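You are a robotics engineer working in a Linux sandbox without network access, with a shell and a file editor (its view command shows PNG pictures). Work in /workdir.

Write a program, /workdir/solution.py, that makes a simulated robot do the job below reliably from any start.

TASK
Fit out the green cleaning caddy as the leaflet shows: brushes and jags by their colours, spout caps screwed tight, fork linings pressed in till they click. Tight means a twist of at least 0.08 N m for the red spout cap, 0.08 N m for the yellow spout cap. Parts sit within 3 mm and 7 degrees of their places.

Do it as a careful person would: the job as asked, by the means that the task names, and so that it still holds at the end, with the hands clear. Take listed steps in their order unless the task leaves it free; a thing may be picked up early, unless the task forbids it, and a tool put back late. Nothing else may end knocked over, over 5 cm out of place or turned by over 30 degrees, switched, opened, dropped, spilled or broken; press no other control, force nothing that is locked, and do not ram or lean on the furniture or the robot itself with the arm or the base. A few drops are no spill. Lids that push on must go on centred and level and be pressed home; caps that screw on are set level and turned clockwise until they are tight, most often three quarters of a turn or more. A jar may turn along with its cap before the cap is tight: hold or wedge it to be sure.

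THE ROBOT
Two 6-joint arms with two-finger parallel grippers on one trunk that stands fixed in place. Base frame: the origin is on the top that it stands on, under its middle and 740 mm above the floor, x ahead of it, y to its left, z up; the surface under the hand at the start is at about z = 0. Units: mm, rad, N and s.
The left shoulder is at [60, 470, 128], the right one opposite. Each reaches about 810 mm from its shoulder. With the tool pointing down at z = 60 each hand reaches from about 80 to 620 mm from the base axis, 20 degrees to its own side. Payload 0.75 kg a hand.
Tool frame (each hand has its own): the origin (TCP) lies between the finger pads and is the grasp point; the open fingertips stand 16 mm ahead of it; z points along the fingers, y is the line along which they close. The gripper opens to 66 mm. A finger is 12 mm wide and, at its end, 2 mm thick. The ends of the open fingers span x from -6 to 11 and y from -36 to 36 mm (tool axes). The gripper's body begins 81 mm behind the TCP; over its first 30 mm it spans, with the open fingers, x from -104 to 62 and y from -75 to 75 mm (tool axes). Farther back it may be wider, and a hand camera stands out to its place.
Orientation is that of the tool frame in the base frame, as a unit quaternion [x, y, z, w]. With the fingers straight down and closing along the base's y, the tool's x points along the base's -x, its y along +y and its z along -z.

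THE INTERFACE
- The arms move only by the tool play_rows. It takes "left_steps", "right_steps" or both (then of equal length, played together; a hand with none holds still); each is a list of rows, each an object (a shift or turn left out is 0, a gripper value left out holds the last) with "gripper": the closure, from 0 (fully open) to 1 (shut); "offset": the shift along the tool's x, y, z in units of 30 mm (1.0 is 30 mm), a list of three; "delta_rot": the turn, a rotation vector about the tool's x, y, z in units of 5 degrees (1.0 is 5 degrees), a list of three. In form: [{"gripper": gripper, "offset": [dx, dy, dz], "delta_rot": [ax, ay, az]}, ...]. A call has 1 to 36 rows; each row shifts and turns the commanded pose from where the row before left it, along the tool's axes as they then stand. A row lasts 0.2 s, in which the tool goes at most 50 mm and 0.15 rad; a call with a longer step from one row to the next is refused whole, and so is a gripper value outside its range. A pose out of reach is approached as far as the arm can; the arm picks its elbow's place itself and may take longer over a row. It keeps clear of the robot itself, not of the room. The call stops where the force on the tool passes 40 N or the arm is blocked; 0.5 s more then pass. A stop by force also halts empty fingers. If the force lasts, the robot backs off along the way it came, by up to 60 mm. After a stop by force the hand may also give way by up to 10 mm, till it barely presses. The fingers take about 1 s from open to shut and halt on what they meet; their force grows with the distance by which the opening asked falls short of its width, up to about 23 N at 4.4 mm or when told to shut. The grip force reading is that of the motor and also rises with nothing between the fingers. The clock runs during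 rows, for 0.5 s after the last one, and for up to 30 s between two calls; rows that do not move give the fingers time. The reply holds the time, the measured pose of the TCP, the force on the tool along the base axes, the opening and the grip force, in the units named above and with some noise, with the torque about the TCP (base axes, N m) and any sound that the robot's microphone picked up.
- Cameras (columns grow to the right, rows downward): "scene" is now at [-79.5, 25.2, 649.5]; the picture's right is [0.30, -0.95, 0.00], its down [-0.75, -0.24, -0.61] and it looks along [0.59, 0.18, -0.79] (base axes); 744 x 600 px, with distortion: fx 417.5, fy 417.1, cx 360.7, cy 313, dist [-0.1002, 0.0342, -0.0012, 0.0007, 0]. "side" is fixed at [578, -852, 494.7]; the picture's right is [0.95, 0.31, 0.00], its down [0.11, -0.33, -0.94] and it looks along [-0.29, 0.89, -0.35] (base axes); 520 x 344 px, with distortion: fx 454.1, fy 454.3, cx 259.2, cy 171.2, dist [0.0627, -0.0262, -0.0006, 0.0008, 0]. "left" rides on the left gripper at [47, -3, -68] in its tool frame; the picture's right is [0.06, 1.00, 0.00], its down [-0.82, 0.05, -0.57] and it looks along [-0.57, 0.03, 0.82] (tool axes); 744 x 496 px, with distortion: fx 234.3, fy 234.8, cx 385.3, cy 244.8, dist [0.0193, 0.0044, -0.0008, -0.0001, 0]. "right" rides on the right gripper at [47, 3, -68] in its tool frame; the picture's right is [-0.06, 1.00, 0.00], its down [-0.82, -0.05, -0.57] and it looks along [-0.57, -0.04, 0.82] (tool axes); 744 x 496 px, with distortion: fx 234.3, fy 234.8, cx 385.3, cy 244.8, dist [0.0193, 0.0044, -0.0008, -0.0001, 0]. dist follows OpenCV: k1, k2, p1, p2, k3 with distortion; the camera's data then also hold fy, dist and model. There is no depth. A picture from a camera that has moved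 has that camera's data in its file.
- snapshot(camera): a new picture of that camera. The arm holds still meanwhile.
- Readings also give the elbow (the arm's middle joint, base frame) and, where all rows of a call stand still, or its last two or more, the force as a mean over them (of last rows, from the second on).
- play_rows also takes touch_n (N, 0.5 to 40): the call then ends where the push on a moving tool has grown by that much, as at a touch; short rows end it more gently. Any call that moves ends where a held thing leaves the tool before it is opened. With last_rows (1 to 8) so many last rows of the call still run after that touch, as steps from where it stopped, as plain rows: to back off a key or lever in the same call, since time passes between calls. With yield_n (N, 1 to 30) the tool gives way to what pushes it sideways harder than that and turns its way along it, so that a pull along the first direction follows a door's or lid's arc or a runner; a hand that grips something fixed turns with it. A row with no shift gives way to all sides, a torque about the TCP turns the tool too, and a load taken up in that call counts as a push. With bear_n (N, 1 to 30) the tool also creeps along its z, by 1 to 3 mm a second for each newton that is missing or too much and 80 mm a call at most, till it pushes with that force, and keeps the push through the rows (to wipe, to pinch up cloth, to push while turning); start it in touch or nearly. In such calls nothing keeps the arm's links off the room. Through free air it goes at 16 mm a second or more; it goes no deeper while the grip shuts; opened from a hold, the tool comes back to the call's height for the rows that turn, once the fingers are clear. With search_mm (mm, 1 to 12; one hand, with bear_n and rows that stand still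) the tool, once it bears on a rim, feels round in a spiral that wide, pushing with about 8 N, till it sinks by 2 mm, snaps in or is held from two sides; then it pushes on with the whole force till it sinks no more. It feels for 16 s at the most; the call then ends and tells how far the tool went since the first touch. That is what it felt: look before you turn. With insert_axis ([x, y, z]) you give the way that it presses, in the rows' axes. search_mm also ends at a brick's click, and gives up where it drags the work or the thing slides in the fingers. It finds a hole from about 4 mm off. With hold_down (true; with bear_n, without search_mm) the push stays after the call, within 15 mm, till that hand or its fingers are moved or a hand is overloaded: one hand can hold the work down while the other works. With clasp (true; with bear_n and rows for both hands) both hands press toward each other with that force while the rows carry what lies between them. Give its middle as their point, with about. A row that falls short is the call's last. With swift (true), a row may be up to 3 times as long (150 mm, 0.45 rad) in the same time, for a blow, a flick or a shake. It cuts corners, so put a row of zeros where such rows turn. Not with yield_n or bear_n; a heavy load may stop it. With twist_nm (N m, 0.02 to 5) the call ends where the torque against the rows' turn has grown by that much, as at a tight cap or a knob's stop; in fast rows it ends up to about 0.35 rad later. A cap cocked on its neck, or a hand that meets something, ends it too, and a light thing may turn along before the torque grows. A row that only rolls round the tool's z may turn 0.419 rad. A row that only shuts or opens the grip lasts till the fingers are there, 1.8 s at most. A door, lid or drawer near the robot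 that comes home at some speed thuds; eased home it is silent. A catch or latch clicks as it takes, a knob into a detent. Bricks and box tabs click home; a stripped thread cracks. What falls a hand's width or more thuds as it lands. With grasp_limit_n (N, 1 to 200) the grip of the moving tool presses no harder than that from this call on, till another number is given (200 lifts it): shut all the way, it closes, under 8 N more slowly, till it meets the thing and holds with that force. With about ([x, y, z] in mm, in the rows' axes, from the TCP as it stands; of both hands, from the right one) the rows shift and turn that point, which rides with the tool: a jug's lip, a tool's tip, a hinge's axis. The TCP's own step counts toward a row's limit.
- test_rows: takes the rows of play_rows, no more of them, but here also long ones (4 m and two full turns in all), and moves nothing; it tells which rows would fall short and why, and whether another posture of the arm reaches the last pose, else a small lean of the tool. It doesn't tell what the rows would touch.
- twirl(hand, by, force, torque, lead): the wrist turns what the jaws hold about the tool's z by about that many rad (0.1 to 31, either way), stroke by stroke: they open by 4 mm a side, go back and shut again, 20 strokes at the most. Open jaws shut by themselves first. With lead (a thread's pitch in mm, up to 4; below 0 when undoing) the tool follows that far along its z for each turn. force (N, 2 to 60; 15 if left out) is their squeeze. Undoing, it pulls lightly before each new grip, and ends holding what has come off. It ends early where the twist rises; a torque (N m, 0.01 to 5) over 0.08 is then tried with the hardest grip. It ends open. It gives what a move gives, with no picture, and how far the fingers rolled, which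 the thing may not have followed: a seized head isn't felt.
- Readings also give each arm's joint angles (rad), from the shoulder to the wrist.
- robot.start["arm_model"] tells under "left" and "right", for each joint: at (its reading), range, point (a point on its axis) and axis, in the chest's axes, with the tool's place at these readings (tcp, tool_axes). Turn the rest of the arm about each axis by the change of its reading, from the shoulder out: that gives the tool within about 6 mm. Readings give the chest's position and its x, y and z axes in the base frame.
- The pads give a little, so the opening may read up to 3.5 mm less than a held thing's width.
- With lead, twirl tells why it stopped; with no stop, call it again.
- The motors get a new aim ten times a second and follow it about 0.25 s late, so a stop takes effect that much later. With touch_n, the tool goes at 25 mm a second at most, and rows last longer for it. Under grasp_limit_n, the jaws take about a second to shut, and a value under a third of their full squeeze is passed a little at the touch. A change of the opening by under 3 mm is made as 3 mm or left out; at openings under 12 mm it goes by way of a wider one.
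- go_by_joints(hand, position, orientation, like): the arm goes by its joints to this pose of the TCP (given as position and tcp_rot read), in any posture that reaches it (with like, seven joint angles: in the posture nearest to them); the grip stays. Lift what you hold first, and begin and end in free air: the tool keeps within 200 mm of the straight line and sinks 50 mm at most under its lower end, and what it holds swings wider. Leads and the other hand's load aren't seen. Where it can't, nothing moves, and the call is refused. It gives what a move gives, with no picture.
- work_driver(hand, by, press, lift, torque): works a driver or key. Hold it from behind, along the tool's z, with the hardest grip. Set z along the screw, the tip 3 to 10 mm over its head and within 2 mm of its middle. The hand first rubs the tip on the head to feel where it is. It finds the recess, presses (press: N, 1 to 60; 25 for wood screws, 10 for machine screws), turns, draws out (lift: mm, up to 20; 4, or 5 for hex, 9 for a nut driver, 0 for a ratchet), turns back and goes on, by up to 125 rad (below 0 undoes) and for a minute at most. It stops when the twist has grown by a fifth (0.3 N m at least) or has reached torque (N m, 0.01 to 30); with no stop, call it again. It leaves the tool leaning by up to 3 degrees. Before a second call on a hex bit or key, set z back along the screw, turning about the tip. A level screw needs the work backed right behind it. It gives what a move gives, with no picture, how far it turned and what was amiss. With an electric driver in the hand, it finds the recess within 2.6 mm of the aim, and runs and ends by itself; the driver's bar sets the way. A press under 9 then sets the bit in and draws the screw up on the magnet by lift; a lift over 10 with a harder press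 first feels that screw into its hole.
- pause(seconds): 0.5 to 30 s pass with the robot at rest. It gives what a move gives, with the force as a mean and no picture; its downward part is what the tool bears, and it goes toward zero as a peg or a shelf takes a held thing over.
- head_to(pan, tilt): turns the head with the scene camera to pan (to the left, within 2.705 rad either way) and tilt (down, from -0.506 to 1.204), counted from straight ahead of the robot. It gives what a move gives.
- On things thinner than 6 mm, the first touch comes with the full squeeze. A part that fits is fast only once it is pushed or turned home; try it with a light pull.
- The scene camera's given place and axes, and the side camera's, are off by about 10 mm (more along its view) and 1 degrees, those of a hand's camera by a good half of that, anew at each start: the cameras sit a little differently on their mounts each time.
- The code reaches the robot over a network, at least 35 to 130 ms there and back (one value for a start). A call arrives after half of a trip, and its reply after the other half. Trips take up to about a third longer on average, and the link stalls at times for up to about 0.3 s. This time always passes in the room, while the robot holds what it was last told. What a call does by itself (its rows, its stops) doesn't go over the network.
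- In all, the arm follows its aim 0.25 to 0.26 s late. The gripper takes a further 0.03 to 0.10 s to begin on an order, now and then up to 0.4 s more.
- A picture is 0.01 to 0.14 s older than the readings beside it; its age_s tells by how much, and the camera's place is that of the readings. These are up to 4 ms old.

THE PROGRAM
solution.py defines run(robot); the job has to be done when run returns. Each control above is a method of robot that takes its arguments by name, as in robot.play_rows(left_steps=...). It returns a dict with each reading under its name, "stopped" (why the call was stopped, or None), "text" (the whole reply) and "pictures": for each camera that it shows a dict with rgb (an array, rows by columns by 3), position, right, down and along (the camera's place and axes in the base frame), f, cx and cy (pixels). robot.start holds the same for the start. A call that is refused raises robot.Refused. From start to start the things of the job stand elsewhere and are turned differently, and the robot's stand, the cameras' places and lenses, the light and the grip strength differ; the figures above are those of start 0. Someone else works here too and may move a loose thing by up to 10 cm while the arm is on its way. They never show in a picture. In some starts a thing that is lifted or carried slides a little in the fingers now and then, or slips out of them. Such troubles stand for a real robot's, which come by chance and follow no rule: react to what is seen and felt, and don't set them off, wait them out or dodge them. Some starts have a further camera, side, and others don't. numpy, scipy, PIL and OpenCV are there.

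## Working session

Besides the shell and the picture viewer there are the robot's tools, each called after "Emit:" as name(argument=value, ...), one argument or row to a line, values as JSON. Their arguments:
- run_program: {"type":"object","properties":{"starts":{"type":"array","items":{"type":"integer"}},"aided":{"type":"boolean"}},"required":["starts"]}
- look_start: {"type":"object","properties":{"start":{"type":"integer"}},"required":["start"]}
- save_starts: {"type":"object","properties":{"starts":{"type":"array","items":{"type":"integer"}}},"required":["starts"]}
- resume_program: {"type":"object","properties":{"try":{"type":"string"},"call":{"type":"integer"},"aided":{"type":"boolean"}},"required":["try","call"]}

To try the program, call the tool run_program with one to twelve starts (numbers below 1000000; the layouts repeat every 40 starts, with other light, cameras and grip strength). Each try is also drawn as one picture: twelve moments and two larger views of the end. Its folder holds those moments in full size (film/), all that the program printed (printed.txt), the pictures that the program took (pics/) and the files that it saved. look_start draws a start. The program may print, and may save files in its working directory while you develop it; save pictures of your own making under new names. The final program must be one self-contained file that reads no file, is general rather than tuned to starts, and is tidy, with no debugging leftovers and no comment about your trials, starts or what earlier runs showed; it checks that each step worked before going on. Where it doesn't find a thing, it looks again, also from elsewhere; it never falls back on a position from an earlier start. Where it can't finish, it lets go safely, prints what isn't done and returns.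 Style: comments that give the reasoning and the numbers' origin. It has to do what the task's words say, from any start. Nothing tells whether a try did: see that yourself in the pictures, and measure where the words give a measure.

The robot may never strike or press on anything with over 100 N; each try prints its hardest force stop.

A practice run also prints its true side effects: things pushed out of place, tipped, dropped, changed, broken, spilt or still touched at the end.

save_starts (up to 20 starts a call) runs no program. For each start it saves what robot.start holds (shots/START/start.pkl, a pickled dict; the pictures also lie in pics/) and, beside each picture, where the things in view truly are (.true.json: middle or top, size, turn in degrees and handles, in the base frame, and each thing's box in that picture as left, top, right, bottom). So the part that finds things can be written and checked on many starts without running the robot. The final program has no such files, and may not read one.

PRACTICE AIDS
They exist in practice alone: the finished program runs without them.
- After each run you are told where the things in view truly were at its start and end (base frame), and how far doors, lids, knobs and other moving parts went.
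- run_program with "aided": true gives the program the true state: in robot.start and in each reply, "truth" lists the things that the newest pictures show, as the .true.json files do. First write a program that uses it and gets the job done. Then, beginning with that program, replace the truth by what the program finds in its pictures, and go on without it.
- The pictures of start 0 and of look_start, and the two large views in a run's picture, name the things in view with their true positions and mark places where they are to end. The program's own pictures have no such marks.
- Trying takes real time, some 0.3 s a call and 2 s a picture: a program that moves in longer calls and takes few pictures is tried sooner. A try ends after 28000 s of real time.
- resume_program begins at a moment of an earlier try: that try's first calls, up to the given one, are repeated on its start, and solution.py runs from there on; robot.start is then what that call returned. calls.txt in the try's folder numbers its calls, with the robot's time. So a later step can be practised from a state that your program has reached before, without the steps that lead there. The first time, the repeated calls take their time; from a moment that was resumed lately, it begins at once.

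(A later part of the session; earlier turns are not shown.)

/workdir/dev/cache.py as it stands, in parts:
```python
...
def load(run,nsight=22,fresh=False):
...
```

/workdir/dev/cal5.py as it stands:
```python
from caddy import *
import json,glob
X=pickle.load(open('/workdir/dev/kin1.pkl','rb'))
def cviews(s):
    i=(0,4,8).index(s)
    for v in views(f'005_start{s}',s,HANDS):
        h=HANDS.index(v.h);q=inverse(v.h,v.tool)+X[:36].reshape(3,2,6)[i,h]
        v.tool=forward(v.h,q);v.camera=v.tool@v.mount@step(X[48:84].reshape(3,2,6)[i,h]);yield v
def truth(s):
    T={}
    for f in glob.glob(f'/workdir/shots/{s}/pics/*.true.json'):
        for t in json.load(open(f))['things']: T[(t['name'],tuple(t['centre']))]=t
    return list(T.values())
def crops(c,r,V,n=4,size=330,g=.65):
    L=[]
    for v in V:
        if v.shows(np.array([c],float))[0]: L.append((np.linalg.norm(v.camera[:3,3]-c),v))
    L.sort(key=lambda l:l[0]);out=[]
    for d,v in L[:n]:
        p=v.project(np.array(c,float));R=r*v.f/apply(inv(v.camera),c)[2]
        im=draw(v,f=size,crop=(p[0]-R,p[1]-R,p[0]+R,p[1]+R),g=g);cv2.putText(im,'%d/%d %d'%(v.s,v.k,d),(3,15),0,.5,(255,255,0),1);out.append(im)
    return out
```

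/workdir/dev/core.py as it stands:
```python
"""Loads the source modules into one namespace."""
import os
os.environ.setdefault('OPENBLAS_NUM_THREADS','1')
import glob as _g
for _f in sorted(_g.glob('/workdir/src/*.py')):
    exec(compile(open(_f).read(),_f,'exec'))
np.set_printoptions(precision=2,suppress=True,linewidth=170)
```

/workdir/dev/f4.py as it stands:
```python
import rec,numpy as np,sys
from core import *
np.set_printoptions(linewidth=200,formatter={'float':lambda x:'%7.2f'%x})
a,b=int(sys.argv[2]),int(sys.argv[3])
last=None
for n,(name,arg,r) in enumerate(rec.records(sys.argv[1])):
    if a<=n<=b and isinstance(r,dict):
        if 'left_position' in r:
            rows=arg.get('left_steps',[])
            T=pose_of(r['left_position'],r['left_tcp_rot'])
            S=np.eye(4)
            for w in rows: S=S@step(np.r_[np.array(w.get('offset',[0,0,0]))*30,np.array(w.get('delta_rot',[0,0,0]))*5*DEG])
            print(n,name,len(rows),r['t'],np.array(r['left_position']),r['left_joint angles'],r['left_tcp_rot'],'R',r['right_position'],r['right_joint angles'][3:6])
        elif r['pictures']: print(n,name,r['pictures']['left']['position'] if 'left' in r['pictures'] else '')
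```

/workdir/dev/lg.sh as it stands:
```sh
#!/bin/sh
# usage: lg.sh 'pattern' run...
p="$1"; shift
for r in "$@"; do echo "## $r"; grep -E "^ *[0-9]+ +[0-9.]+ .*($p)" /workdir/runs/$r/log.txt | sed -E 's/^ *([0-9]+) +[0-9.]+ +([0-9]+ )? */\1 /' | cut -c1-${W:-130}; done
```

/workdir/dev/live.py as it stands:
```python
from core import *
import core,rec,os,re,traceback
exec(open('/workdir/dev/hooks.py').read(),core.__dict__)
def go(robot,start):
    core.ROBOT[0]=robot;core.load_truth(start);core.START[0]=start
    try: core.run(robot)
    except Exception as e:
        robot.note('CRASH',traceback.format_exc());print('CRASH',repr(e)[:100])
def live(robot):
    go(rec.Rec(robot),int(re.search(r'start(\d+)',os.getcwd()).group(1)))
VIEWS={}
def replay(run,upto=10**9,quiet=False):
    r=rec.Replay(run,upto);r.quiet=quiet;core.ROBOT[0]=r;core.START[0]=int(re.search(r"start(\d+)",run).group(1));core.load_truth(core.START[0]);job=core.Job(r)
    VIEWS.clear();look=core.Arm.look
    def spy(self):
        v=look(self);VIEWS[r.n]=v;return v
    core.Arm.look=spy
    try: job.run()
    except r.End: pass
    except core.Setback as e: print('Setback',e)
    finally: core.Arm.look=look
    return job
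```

```bash
cd /workdir/dev; python3 f4.py 016_start40 320 328 | cut -c1-130; grep -h " shut " ../runs/01[456]*/log.txt | sed -E 's/.*shut//' | awk '{print $3, $4,$5,$6}' | sort -n | tr '\n' ';'; sed -n '/^class Fit/,$p' ../src/30_pictures.py
```

```text
320 play_rows 1 367.0 [ 460.30  274.60   95.70] [0.492, 0.372, 0.0, 1.51, -0.091, 1.286, -0.08] [0.294, 0.955, 0.045, -0.004] R [3
322 play_rows 10 369.9 [ 460.70  274.80   60.60] [0.489, 0.412, 0.0, 1.569, -0.087, 1.185, -0.082] [0.297, 0.954, 0.041, -0.004] R
324 play_rows 6 371.8 [ 460.30  275.10   51.20] [0.489, 0.422, 0.0, 1.585, -0.087, 1.155, -0.079] [0.297, 0.954, 0.041, -0.003] R 
325 snapshot [ 418.70  293.00  120.80]
326 play_rows 1 373.1 [ 460.00  274.90   49.00] [0.49, 0.428, 0.0, 1.585, -0.091, 1.155, -0.077] [0.298, 0.954, 0.043, -0.004] R [
328 play_rows 6 374.9 [ 459.30  275.30   79.20] [0.49, 0.386, 0.0, 1.545, -0.087, 1.237, -0.084] [0.297, 0.954, 0.043, -0.004] R [
5.0 [-0.8 -0.5 -0.0;5.0 [-1.4 0.3 0.9;6.4 [-1.2 -2.2 0.8;9.0 [-0.1 -0.3 0.4;9.0 [-0.1 0.5 -2.2;9.0 [-0.5 -0.4 -0.5;9.0 [-0.7 0.4 -2.7;9.0 [1.1 -0.0 3.9;9.0 [2.0 0.6 -0.1;16.0 [-0.3 -0.4 -0.1;16.0 [-1.2 0.4 -1.8;16.0 [0.3 -0.4 1.1;16.0 [0.5 -0.7 0.2;16.0 [0.5 0.3 -0.7;16.0 [0.5 0.8 0.4;16.0 [0.6 0.5 0.1;16.0 [0.7 0.4 -1.1;16.0 [0.8 0.8 0.2;16.0 [0.9 -0.0 -0.6;16.0 [1.1 1.3 0.3;16.0 [1.2 0.2 -0.9;19.6 [-0.2 -0.7 1.4;19.6 [-0.2 0.6 -0.5;19.6 [-0.6 -0.6 -1.8;19.6 [-2.2 0.1 0.6;19.6 [-2.4 5.1 -3.8;19.6 [0.3 0.5 0.1;19.6 [0.9 0.4 -1.7;19.6 [1.0 0.7 -0.4;19.6 [1.1 -0.8 2.7;19.6 [1.9 -0.7 0.4;24.0 [-1.6 0.3 -1.4;24.0 [0.0 0.3 -1.8;24.0 [1.0 -0.9 0.8;24.0 [1.1 0.9 1.0;25.0 [-0.1 0.7 0.2;25.0 [-1.1 0.8 0.7;25.0 [0.3 0.3 1.1;25.0 [0.7 -0.2 -0.0;25.0 [0.9 -0.4 -0.5;25.0 [1.0 0.9 0.0;26.7 [-0.1 -0.8 -0.0;26.7 [-0.1 0.1 -0.5;26.7 [-0.2 -0.7 0.0;26.7 [-0.2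 -1.3 -1.0;26.7 [-0.2 1.1 0.5;26.7 [-0.3 -0.1 -0.4;26.7 [-0.8 -0.2 -0.3;26.7 [-1.3 -1.5 -0.3;26.7 [-1.7 -1.0 0.1;26.7 [-1.9 -1.7 -0.0;26.7 [-2.2 1.4 0.4;26.7 [-2.3 5.3 2.4;26.7 [-2.5 0.3 0.4;26.7 [-2.9 -0.8 -0.7;26.7 [0.0 0.4 0.3;26.7 [0.3 -0.5 0.2;26.7 [0.4 -0.1 0.4;26.7 [0.4 -5.2 0.1;26.7 [0.9 0.2 -0.0;26.7 [1.0 0.3 -1.2;26.7 [1.1 1.1 1.2;26.7 [1.2 -5.1 1.3;26.7 [1.2 0.1 0.0;26.7 [1.3 0.6 -0.5;26.7 [1.3 0.6 1.1;26.7 [2.0 0.4 1.5;26.7 [2.3 -0.3 -2.0;34.0 [-0.0 1.0 -0.1;34.0 [-0.2 0.2 1.0;34.0 [-0.6 -0.0 0.2;34.0 [-1.1 -0.6 -4.3;34.0 [-1.2 -1.4 -1.1;34.0 [-1.4 0.9 -0.7;34.0 [1.7 -3.4 -2.9;44.0 [-0.1 -0.3 1.2;44.0 [-0.1 1.0 -1.6;44.0 [-1.8 -1.1 -0.3;44.0 [-3.5 -0.3 -0.6;44.0 [0.0 -0.3 0.7;44.0 [0.2 -0.5 0.1;44.0 [0.5 -0.1 0.3;44.0 [0.7 1.4 0.5;44.0 [1.3 -0.4 1.3;44.0 [1.3 -0.4 2.8;50.2 [-0.1 -0.0 -1.5;50.2 [-0.2 -0.0 -0.4;50.2 [-0.2 -1.1 0.1;50.2 [-0.6 1.2 -0.2;50.2 [-0.7 -0.1 -0.7;50.2 [-1.2 -1.8 -0.3;50.2 [-1.7 -1.9 -0.8;50.2 [-1.9 -0.1 0.7;50.2 [0.0 0.6 0.4;50.2 [0.2 6.1 -0.0;50.2 [0.3 0.6 0.4;50.2 [0.4 -0.6 0.6;50.2 [0.5 -0.2 1.4;50.2 [0.7 -0.3 0.6;50.2 [1.0 -0.2 0.4;50.2 [1.1 -0.2 -1.3;50.2 [1.1 0.2 0.6;50.2 [1.3 0.8 1.3;50.2 [1.5 0.0 -0.6;50.2 [2.4 2.2 0.3;56.0 [-0.1 -0.5 -0.7;56.0 [0.1 -0.6 -0.0;56.0 [0.1 -0.8 0.1;56.0 [0.3 -0.8 0.6;class Fit:
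    """The pose place(x) of a solid that best explains the edges in some views.

    `spread` is the expected size of each parameter, and `search` is how many pixels the first
    guess may be off. The first view counts as exact; each other one may be off by a pixel or two,
    the less the more alike the arm's postures were.
    The solid may also look a little stouter or slimmer than it is drawn here. One edge sample
    scatters by 0.3 px, but neighbours err together, so `noise` is more where the guess is good.
    """

    SIZE_SLACK = 0.2  # mm

    def __init__(self, views, solid, place, spread, others=(), search=0, reaches=(6, 4, 3), limit=400, noise=0.5):
        self.place, self.free, self.noise = place, len(spread), noise
        slacks = [min(2, 0.5 + 4 * np.abs(view.q - views[0].q).max()) if view.arm is views[0].arm else 2 for view in views[1:]]
        self.spread = np.r_[spread, self.SIZE_SLACK, np.repeat(slacks, 2)]
        self.x = np.zeros(len(self.spread))
        self.information = np.zeros((len(self.x), len(self.x)))
        for reach in ([0] if search else []) + list(reaches):
            outlines = [Outline(view, solid, self.pose, others, limit) for view in views]
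            self.outlines = {k: outline for k, outline in enumerate(outlines) if len(outline.uv) >= 6}
            if not self.outlines:
                self.support, self.count = 0.0, 0
                break
            if reach == 0:
                wanted = np.concatenate([o.across @ o.best_shift(search) for o in self.outlines.values()])
                self._solve(wanted[:, None], np.ones((len(wanted), 1)), [np.inf] * 2, 0.05)
                continue
            for outline in self.outlines.values():
                outline.scan(reach + 1)
            offsets, weights = map(np.vstack, zip(*(outline.peaks() for outline in self.outlines.values())))
            self._solve(offsets, weights, np.geomspace(reach * 0.7, max(0.6, reach * 0.2), 4), 1.0)

    @property
    def pose(self):
        return self.place(self.x[:self.free])

    @property
    def covariance(self):
        return np.linalg.inv(self.information + np.diag(self.spread ** -2.0))[:self.free, :self.free]

    @property
    def slips(self):
        return np.r_[0, 0, self.x[self.free + 1:]].reshape(-1, 2)

    def _misses(self, x):
        pose, swell, slips = self.place(x[:self.free]), x[self.free], np.r_[0, 0, x[self.free + 1:]].reshape(-1, 2)
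        return np.concatenate([outline.misses(pose) + outline.swelling * swell + outline.across @ slips[k]
                               for k, outline in self.outlines.items()])

    def _solve(self, offsets, weights, scales, trust):
        """Gauss-Newton steps; each sample follows the likeliest edge within a shrinking scale."""
        now = self._misses(self.x)
        slopes = np.array([(self._misses(self.x + d) - now) / d.sum() for d in np.diag(self.spread * 0.01)]).T
        rows, prior = np.arange(len(now)), np.diag(self.spread ** -2.0)
        for scale in scales:
            likely = weights * np.exp(-0.5 * ((offsets - now[:, None]) / scale) ** 2)
            choice = likely.argmax(1)
            weight = likely[rows, choice] * trust / self.noise ** 2
            self.information = slopes.T @ (slopes * weight[:, None])
            pull = slopes.T @ (weight * (offsets[rows, choice] - now)) - prior @ self.x
            change = np.linalg.solve(self.information + prior, pull)
            self.x, now = self.x + change, now + slopes @ change
        self.hits = (weights * (np.abs(offsets - now[:, None]) < 1.0)).max(1)
        self.support, self.count = self.hits.mean(), len(now)


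def fit_freely(views, solid, pose, spread, others=(), about=(0, 0, 0), **options):
    """Fits shifts along and turns about the base axes; the turns go round the solid's point `about`."""
    pivot, back = pose @ shift(*about), inv(shift(*about))
    return Fit(views, solid, lambda x: nudged(pivot, x) @ back, spread, others, **options)
```

```bash
cd /workdir/dev; cat dump.py core.py ed.py; cat viz.py | head -40; W=150 ./lg.sh '=====|pick|shut|carry|SETBACK|confirm' 016_start60 | sed -n '/yellow cap$/,$p' | grep -v confirm | head -40
```

```text
"""replays a run and stores each later view with what was known then"""
import live,core,pickle,sys,cv2,numpy as np
def dump(run):
    out=[];look=core.Bench.look
    def spy(self,arm,about=()):
        v=look(self,arm,about)
        if self.world.surveyed:
            out.append(dict(k=self.robot.n,hand=arm.hand,png=cv2.imencode('.png',v.rgb)[1],f=v.f,centre=v.centre,camera=v.camera,q=v.q,tool=arm.tool,width=arm.width,mount=arm.mount,trim=arm.trim,
              held=arm.held and arm.held.kind.name,grip=arm.grip,about=[p.kind.name for p in about],parts=[(p.kind.name,p.pose,p.place and p.place.name) for p in self.world.parts],caddy=self.world.caddy,truth=self.robot.truth))
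        return v
    core.Bench.look=spy
    try: live.replay(run,quiet=True)
    finally: core.Bench.look=look
    pickle.dump(out,open(f'/workdir/dev/cache/{run}.views','wb'));print(run,len(out))
for r in sys.argv[1:]: dump(r)
"""Loads the source modules into one namespace."""
import os
os.environ.setdefault('OPENBLAS_NUM_THREADS','1')
import glob as _g
for _f in sorted(_g.glob('/workdir/src/*.py')):
    exec(compile(open(_f).read(),_f,'exec'))
np.set_printoptions(precision=2,suppress=True,linewidth=170)
import glob
def sub(f,a,b):
    f=glob.glob('/workdir/src/%s*.py'%f)[0];s=open(f).read();assert s.count(a)==1,(f,s.count(a),a);open(f,'w').write(s.replace(a,b))
def between(f,a,z,b):
    """replace from a up to (not including) z"""
    f=glob.glob('/workdir/src/%s*.py'%f)[0];s=open(f).read();assert s.count(a)==1,(f,s.count(a),a);i=s.index(a);j=s.index(z,i+1) if z else len(s);open(f,'w').write(s[:i]+b+s[j:])
from core import *
from mont import *
def draw(view,fit=None,outlines=(),f=2,crop=None,g=.6,pad=25):
    """overlay of sample points; green where an edge was found"""
    pts=[];k=0
    if fit is not None:
        for o in fit.outlines.values():
            if o.view is view: pts+=[(p,h) for p,h in zip(view.project(apply(fit.pose,o.points)),fit.hits[k:k+len(o.uv)])]
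            k+=len(o.uv)
    for o in outlines: pts+=[(p,-1) for p in o.uv]
    x0,y0,x1,y1=0,0,*view.size
    if crop=='auto' and pts:
        P=np.array([p for p,h in pts]);c=(P.min(0)+P.max(0))/2;r=(P.max(0)-P.min(0)).max()/2+pad
        crop=(c[0]-r,c[1]-r,c[0]+r,c[1]+r)
    if crop is not None and crop!='auto': x0,y0,x1,y1=crop
    if f>30: f=f/(x1-x0)
    M=np.array([[f,0,-x0*f],[0,f,-y0*f]],float)
    im=cv2.warpAffine(gam(view.rgb,g),M,(int(round((x1-x0)*f)),int(round((y1-y0)*f))),flags=cv2.INTER_CUBIC)
    for p,h in pts:
        c=(0,255,255) if h<0 else (0,255,0) if h>.2 else (255,0,0)
        cv2.circle(im,tuple(np.round((p-(x0,y0))*f*16).astype(int)),14,c,-1,cv2.LINE_AA,4)
    return im
def ortho(v,O,a,b,ra,rb,s,grid=10,g=.55,lab=2):
    """picture laid on the plane O+u*a+w*b; u runs right, w runs up"""
    u=np.arange(ra[0],ra[1],1/s);w=np.arange(rb[1],rb[0],-1/s)
    P=np.asarray(O,float)+u[None,:,None]*np.asarray(a)+w[:,None,None]*np.asarray(b);uv=v.project(P).astype(np.float32)
    im=cv2.remap(gam(v.rgb,g),uv[...,0],uv[...,1],cv2.INTER_CUBIC);o=im.copy()
    for k in range(int(np.ceil(ra[0]/grid)),int(ra[1]/grid)+1):
        x=int(round((k*grid-ra[0])*s));cv2.line(o,(x,0),(x,len(w)),(0,255,255) if k else (255,0,0))
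        if k%lab==0: cv2.putText(im,'%g'%(k*grid),(x-8,10),0,.35,(0,0,255));cv2.putText(o,'%g'%(k*grid),(x-8,10),0,.35,(0,0,255))
    for k in range(int(np.ceil(rb[0]/grid)),int(rb[1]/grid)+1):
        y=int(round((rb[1]-k*grid)*s));cv2.line(o,(0,y),(len(u),y),(0,255,255) if k else (255,0,0))
        if k%lab==0: cv2.putText(im,'%g'%(k*grid),(0,y+3),0,.35,(0,0,255));cv2.putText(o,'%g'%(k*grid),(0,y+3),0,.35,(0,0,255))
    return cv2.addWeighted(im,.7,o,.3,0)
501 ===== yellow cap
501 pick left 12.1 (342.5,16.8,35.2 t0.6 a17 y17.7) (0, 0, 9) 48.7 False
505 pick left 11.2 (342.6,13.7,34.5 t2.1 a13 y17.1) (0, 0, 9) 48.7 False
513 shut 25.9 of 26.7 [0.0 0.4 0.3 | 0.4 -0.7 0.2]
515 carry False (230.7,-5.2,25.5 t90.0 a14 y15.0) (242.5,-2.0,35.6 t0.7 a15 y15.0)
527 pick left 7.0 (248.3,-0.9,31.4 t42.0 a-163 y14.2) (0, 0, 9) 48.7 False
531 pick left 12.4 (244.9,-1.0,31.7 t31.0 a-158 y14.5) (0, 0, 10) 48.7 False
533 pick left 12.3 (245.5,-1.0,32.3 t30.7 a-157 y14.3) (0, 0, 10) 48.7 False
542 shut 25.2 of 26.7 [-1.3 -1.5 -0.3 | -0.2 -1.6 -0.1]
544 carry False (230.7,-5.2,25.5 t90.0 a14 y15.0) (244.7,-1.4,35.9 t28.4 a-164 y15.0)
555 pick left 7.1 (249.2,1.0,31.0 t42.3 a-164 y14.6) (0, 0, 9) 48.7 False
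558 pick left 11.8 (246.0,0.6,33.1 t32.3 a-160 y15.0) (0, 0, 10) 48.7 False
560 pick left 11.6 (246.4,0.4,34.3 t32.0 a-163 y14.8) (0, 0, 10) 48.7 False
569 shut 25.9 of 26.7 [1.1 1.1 1.2 | 0.4 -0.6 0.3]
571 carry False (230.7,-5.2,25.5 t90.0 a14 y15.0) (246.3,-1.0,33.2 t29.4 a-165 y15.0)
582 pick right 12.1 (243.7,-2.6,36.2 t3.2 a-176 y14.7) (0, 0, 9) 48.7 False
588 pick left 8.9 (249.2,-2.1,31.9 t44.8 a-167 y14.8) (0, 0, 10) 48.7 False
594 pick left 12.2 (245.5,-2.0,31.2 t33.9 a-168 y14.8) (0, 0, 10) 48.7 False
596 pick left 12.0 (246.6,-2.1,32.5 t32.0 a-170 y14.8) (0, 0, 10) 48.7 False
604 shut 25.2 of 26.7 [-0.3 -0.1 -0.4 | 0.4 -2.1 0.0]
606 carry False (230.7,-5.2,25.5 t90.0 a14 y15.0) (244.4,-1.5,35.0 t27.9 a-165 y15.0)
617 pick right 12.1 (243.1,-2.7,36.5 t3.4 a-169 y14.6) (0, 0, 9) 48.7 False
622 pick left 7.4 (249.6,-1.7,30.4 t43.5 a-165 y14.5) (0, 0, 9) 48.7 False
628 pick left 12.1 (245.5,-1.4,32.6 t31.5 a-159 y14.7) (0, 0, 10) 48.7 False
630 pick left 12.3 (245.8,-1.3,32.2 t32.1 a-156 y14.8) (0, 0, 10) 48.7 False
639 shut 25.5 of 26.7 [-2.9 -0.8 -0.7 | -0.3 3.9 -0.1]
641 carry False (230.7,-5.2,25.5 t90.0 a14 y15.0) (245.0,-1.3,36.0 t33.9 a-165 y15.0)
652 pick right 12.1 (242.7,-2.9,36.3 t2.7 a-169 y14.8) (0, 0, 9) 48.7 False
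657 pick left 8.1 (247.1,-1.3,32.1 t43.4 a-158 y14.6) (0, 0, 10) 48.7 False
663 pick left 12.6 (244.2,-1.2,32.3 t33.3 a-154 y15.0) (0, 0, 10) 48.7 False
665 pick left 12.4 (244.6,-1.1,32.6 t32.2 a-155 y14.7) (0, 0, 10) 48.7 False
674 shut 25.9 of 26.7 [0.9 0.2 -0.0 | 0.2 -2.0 -0.1]
676 carry False (230.7,-5.2,25.5 t90.0 a14 y15.0) (244.8,-1.4,33.8 t28.0 a-164 y15.0)
687 pick left 7.8 (246.8,4.7,30.6 t44.1 a-165 y14.3) (0, 0, 9) 48.7 False
691 pick left 11.5 (244.9,4.2,34.6 t33.0 a-165 y14.5) (0, 0, 10) 48.7 False
693 pick left 11.5 (244.5,4.1,35.1 t33.1 a-165 y14.6) (0, 0, 10) 48.7 False
702 shut 25.2 of 26.7 [-1.7 -1.0 0.1 | -0.1 -0.6 -0.1]
704 carry False (230.7,-5.2,25.5 t90.0 a14 y15.0) (245.2,-1.3,36.0 t29.4 a-165 y15.0)
715 pick left 7.2 (247.8,0.4,31.0 t43.2 a-165 y13.8) (0, 0, 9) 48.7 False
718 pick left 11.7 (245.1,-0.4,33.1 t34.6 a-166 y14.2) (0, 0, 10) 48.7 False
```

```bash
cd /workdir; grep -hE "twirl" runs/01[456]*/log.txt | cut -c1-420; ls runs/016_start60 | head -20; cat runs/016_start60/printed.txt | tail -5 | cut -c1-600; grep -h twirl runs/016_start60/calls.txt | cut -c1-300
```

```text
 249  385.4    24   twirl [3.2 -1.4 -3.2 | -0.7 -1.6 0.0] ['t: 385.4', 'fingers rolled: 12.008', 'strokes: 5'] [-0.09, -0.06, 0.06] 61.0
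 250  410.7 STOP twirl the twist at the wrist rose to the torque asked for
 250  410.7    24   twirl [3.4 -0.3 -2.0 | 0.1 -0.1 -0.0] ['t: 410.7', 'fingers rolled: 1.85', 'strokes: 3', 'stopped: the twist at the wrist rose to the torque asked for'] [0.04, 0.05, 0.0] 41.1
 364  601.6    30   twirl [1.2 -4.0 -0.8 | -3.6 -3.2 0.1] ['t: 601.6', 'fingers rolled: 12.008', 'strokes: 5'] [0.07, 0.0, 0.01] 40.0
 365  616.0 STOP twirl the twist at the wrist rose to the torque asked for
 365  616.0    30   twirl [3.3 -3.5 -0.7 | -2.7 -3.3 0.1] ['t: 616.0', 'fingers rolled: 0.698', 'strokes: 2', 'stopped: the twist at the wrist rose to the torque asked for'] [0.0, -0.02, -0.05] 40.3
 495  592.6    26   twirl [1.3 0.9 -5.9 | -1.2 -2.6 -0.0] ['t: 592.6', 'fingers rolled: 12.008', 'strokes: 5'] [0.04, 0.09, 0.04] 65.5
 496  617.2 STOP twirl the twist at the wrist rose to the torque asked for
 496  617.2    26   twirl [-4.6 1.1 -9.1 | -1.0 -0.5 0.0] ['t: 617.2', 'fingers rolled: 0.908', 'strokes: 2', 'stopped: the twist at the wrist rose to the torque asked for'] [0.04, 0.05, 0.01] 40.3
calls.txt
film
film.png
log.txt
pics
printed.txt
rec.pkl
solution.py
Not done: ['yellow cap']
495 592.6 s twirl
496 617.2 s twirl
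```

```bash
cd /workdir/dev; cat t2.py; cat tab.py | head -20; python3 -c "
import json,glob
for s in (12,38,30):
    T={t['name']:t for f in glob.glob(f'/workdir/shots/{s}/pics/*.true.json') for t in json.load(open(f))['things']}
    print(s,[ (n,t['centre'],t.get('turn'),t['tilt']) for n,t in T.items() if 'bottle' in n or 'cap' in n or 'tin' in n or 'guide' in n])
"
```

```text
"""planner on the true layouts"""
from cal5 import *
import time,sys,types
NAMES={'three colour tip block':BLOCK,'patch tin':TIN,'brass rod guide':GUIDE,'wooden rod handle':HANDLE,'caddy fork':FORK,'orange fork lining':LINING,'square solvent bottle':SOLVENT,'square oil bottle':OIL,'red spout cap':RED_CAP}
for c in JAGS: NAMES[c+' bore brush']=BRUSHES[c];NAMES[c+' patch jag']=JAGS[c]
def caddy_of(s): return shift(310,190+min(t['centre'][1] for t in truth(s) if t['name']=='caddy fork')-425,0)
def world_of(s):
    C=caddy_of(s);W=World(types.SimpleNamespace(caddy=C),list(leaflet()))
    for t in truth(s):
        k=NAMES[t['name']];p=next(p for p in W.parts if p.kind is k and p.pose is None)
        R=rot_z(t['yaw']*DEG)@(rot_z(np.pi/2) if k in(BLOCK,FORK,LINING) else np.eye(4))
        if t['tilt']>45: R=R@(FLAT if k is LINING else ON_SIDE)
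        p.pose=shift(*(t['centre']-apply(R,k.solid.centre)))@R
    for k,xy in((RED_CAP,(60,-240)),(YELLOW_CAP,(10,-290)),(LINING,(170,400))):
        for p in W.parts:
            if p.kind is k and p.pose is None: p.pose=C@k.laid(rot_z(s)@(FLAT if k is LINING else ON_SIDE),xy,12)
    return W
def desc(T): return '(%d,%d,%d t%d)'%(*T[:3,3],np.degrees(angle_between(T[:3,2],-EZ)))
if __name__=='__main__':
  for s in map(int,sys.argv[1:]):
    W=world_of(s);A={h:types.SimpleNamespace(hand=h,joints=inverse(h,shift(330,SHOULDER[h][1],280)@DOWN)) for h in HANDS};done={};t0=time.time();tr=0
    for pl in W.places:
        part=next(p for p in W.parts if p.kind is pl.kind and p.place is None);goal=(done[pl.host].pose if pl.host else W.caddy)@pl.pose;t=time.time();o=[]
        try:
            plan=Plan(W,A,part,pl,goal)
            for n in range(5):
                pk=plan.pick()
                if pk is None:
                    h=plan.hindrance()
                    if h is None: raise Setback('no grasp')
                    p2=Plan(W,A,h);pk=p2.pick();h.pose=p2.destination(pk.arm,pk.grasp)[0];o.append('moved '+h.kind.name);continue
                tot,arm,g,tool,op,tw=pk;t1=time.time()
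                r=route(W,arm,tool@shift(0,0,-STANDOFF),gripper(op));tr+=time.time()-t1
                dest,fin=plan.destination(arm,g);t1=time.time()
                arm.joints=inverse(arm.hand,shift(0,0,part.kind.sunk+18)@tool)
                body=Solid(gripper(g.pinch.width).pieces+part.kind.solid.moved(inv(g.tool)).pieces)
                r2=route(W,arm,shift(0,0,pl.depth+12 if fin else 20)@dest@g.tool,body,[part]);tr+=time.time()-t1
                o.append('%s%s>%s c%.1f z%d r%d%d'%(arm.hand[0],desc(tool),desc(dest@g.tool),tot,g.pinch.point[2],len(r),len(r2))+' tw'*int(tw))
                part.pose=dest;arm.joints=inverse(arm.hand,dest@g.tool@shift(0,0,-STANDOFF))
                if arm.hand=='right': arm.joints=inverse('right',shift(330,-470,280)@DOWN)
                if fin: break
        except Setback as e: o.append('FAIL '+str(e));A['left'].joints=inverse('left',shift(330,470,280)@DOWN)
        part.pose=goal;part.place=pl;done[pl.name]=part
        if len(sys.argv)<3 or 'FAIL' in o[-1] or len(o)>2: print(s,pl.name,' | '.join(o),'%.1fs'%(time.time()-t))
    if len(sys.argv)<3: print(time.time()-t0,tr)
import json,glob,collections
for s in range(40):
    seen={}
    for f in glob.glob(f'shots/{s}/pics/*.true.json'):
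        for t in json.load(open(f))['things']: seen[(t['name'],tuple(t['centre']))]=t
    sh=[t['centre'][1] for k,t in seen.items() if k[0]=='caddy fork']; sh=min(sh)-425
    o=[]
    for n,a in(('square solvent bottle','S'),('square oil bottle','O'),('patch tin','T'),('brass rod guide','G'),('orange fork lining','L'),('wooden rod handle','H')):
        for k,t in seen.items():
            if k[0]==n: o.append('%s(%d,%d,%d y%d t%d)'%(a,*t['centre'],t['yaw'],t['tilt']) if a!='H' else 'H%d'%t['centre'][1])
    print(s,sh,' '.join(o))
12 [('square solvent bottle', [595.0, 30.0, 25.0], None, 86), ('square oil bottle', [169.0, -114.0, 40.0], None, 0), ('patch tin', [172.0, 14.0, 21.0], None, 16), ('brass rod guide', [200.0, -67.0, 27.0], None, 0)]
38 [('square solvent bottle', [586.0, 77.0, 25.0], None, 87), ('square oil bottle', [470.0, -61.0, 52.0], None, 0), ('patch tin', [232.0, -42.0, 27.0], None, 0), ('brass rod guide', [166.0, 91.0, 9.0], None, 90), ('red spout cap', [417.0, 73.0, 26.0], None, 90)]
30 [('square solvent bottle', [577.0, -72.0, 22.0], None, 90), ('square oil bottle', [275.0, -59.0, 52.0], None, 0), ('patch tin', [181.0, 98.0, 23.0], None, 22), ('brass rod guide', [314.0, -146.0, 27.0], None, 0)]
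```

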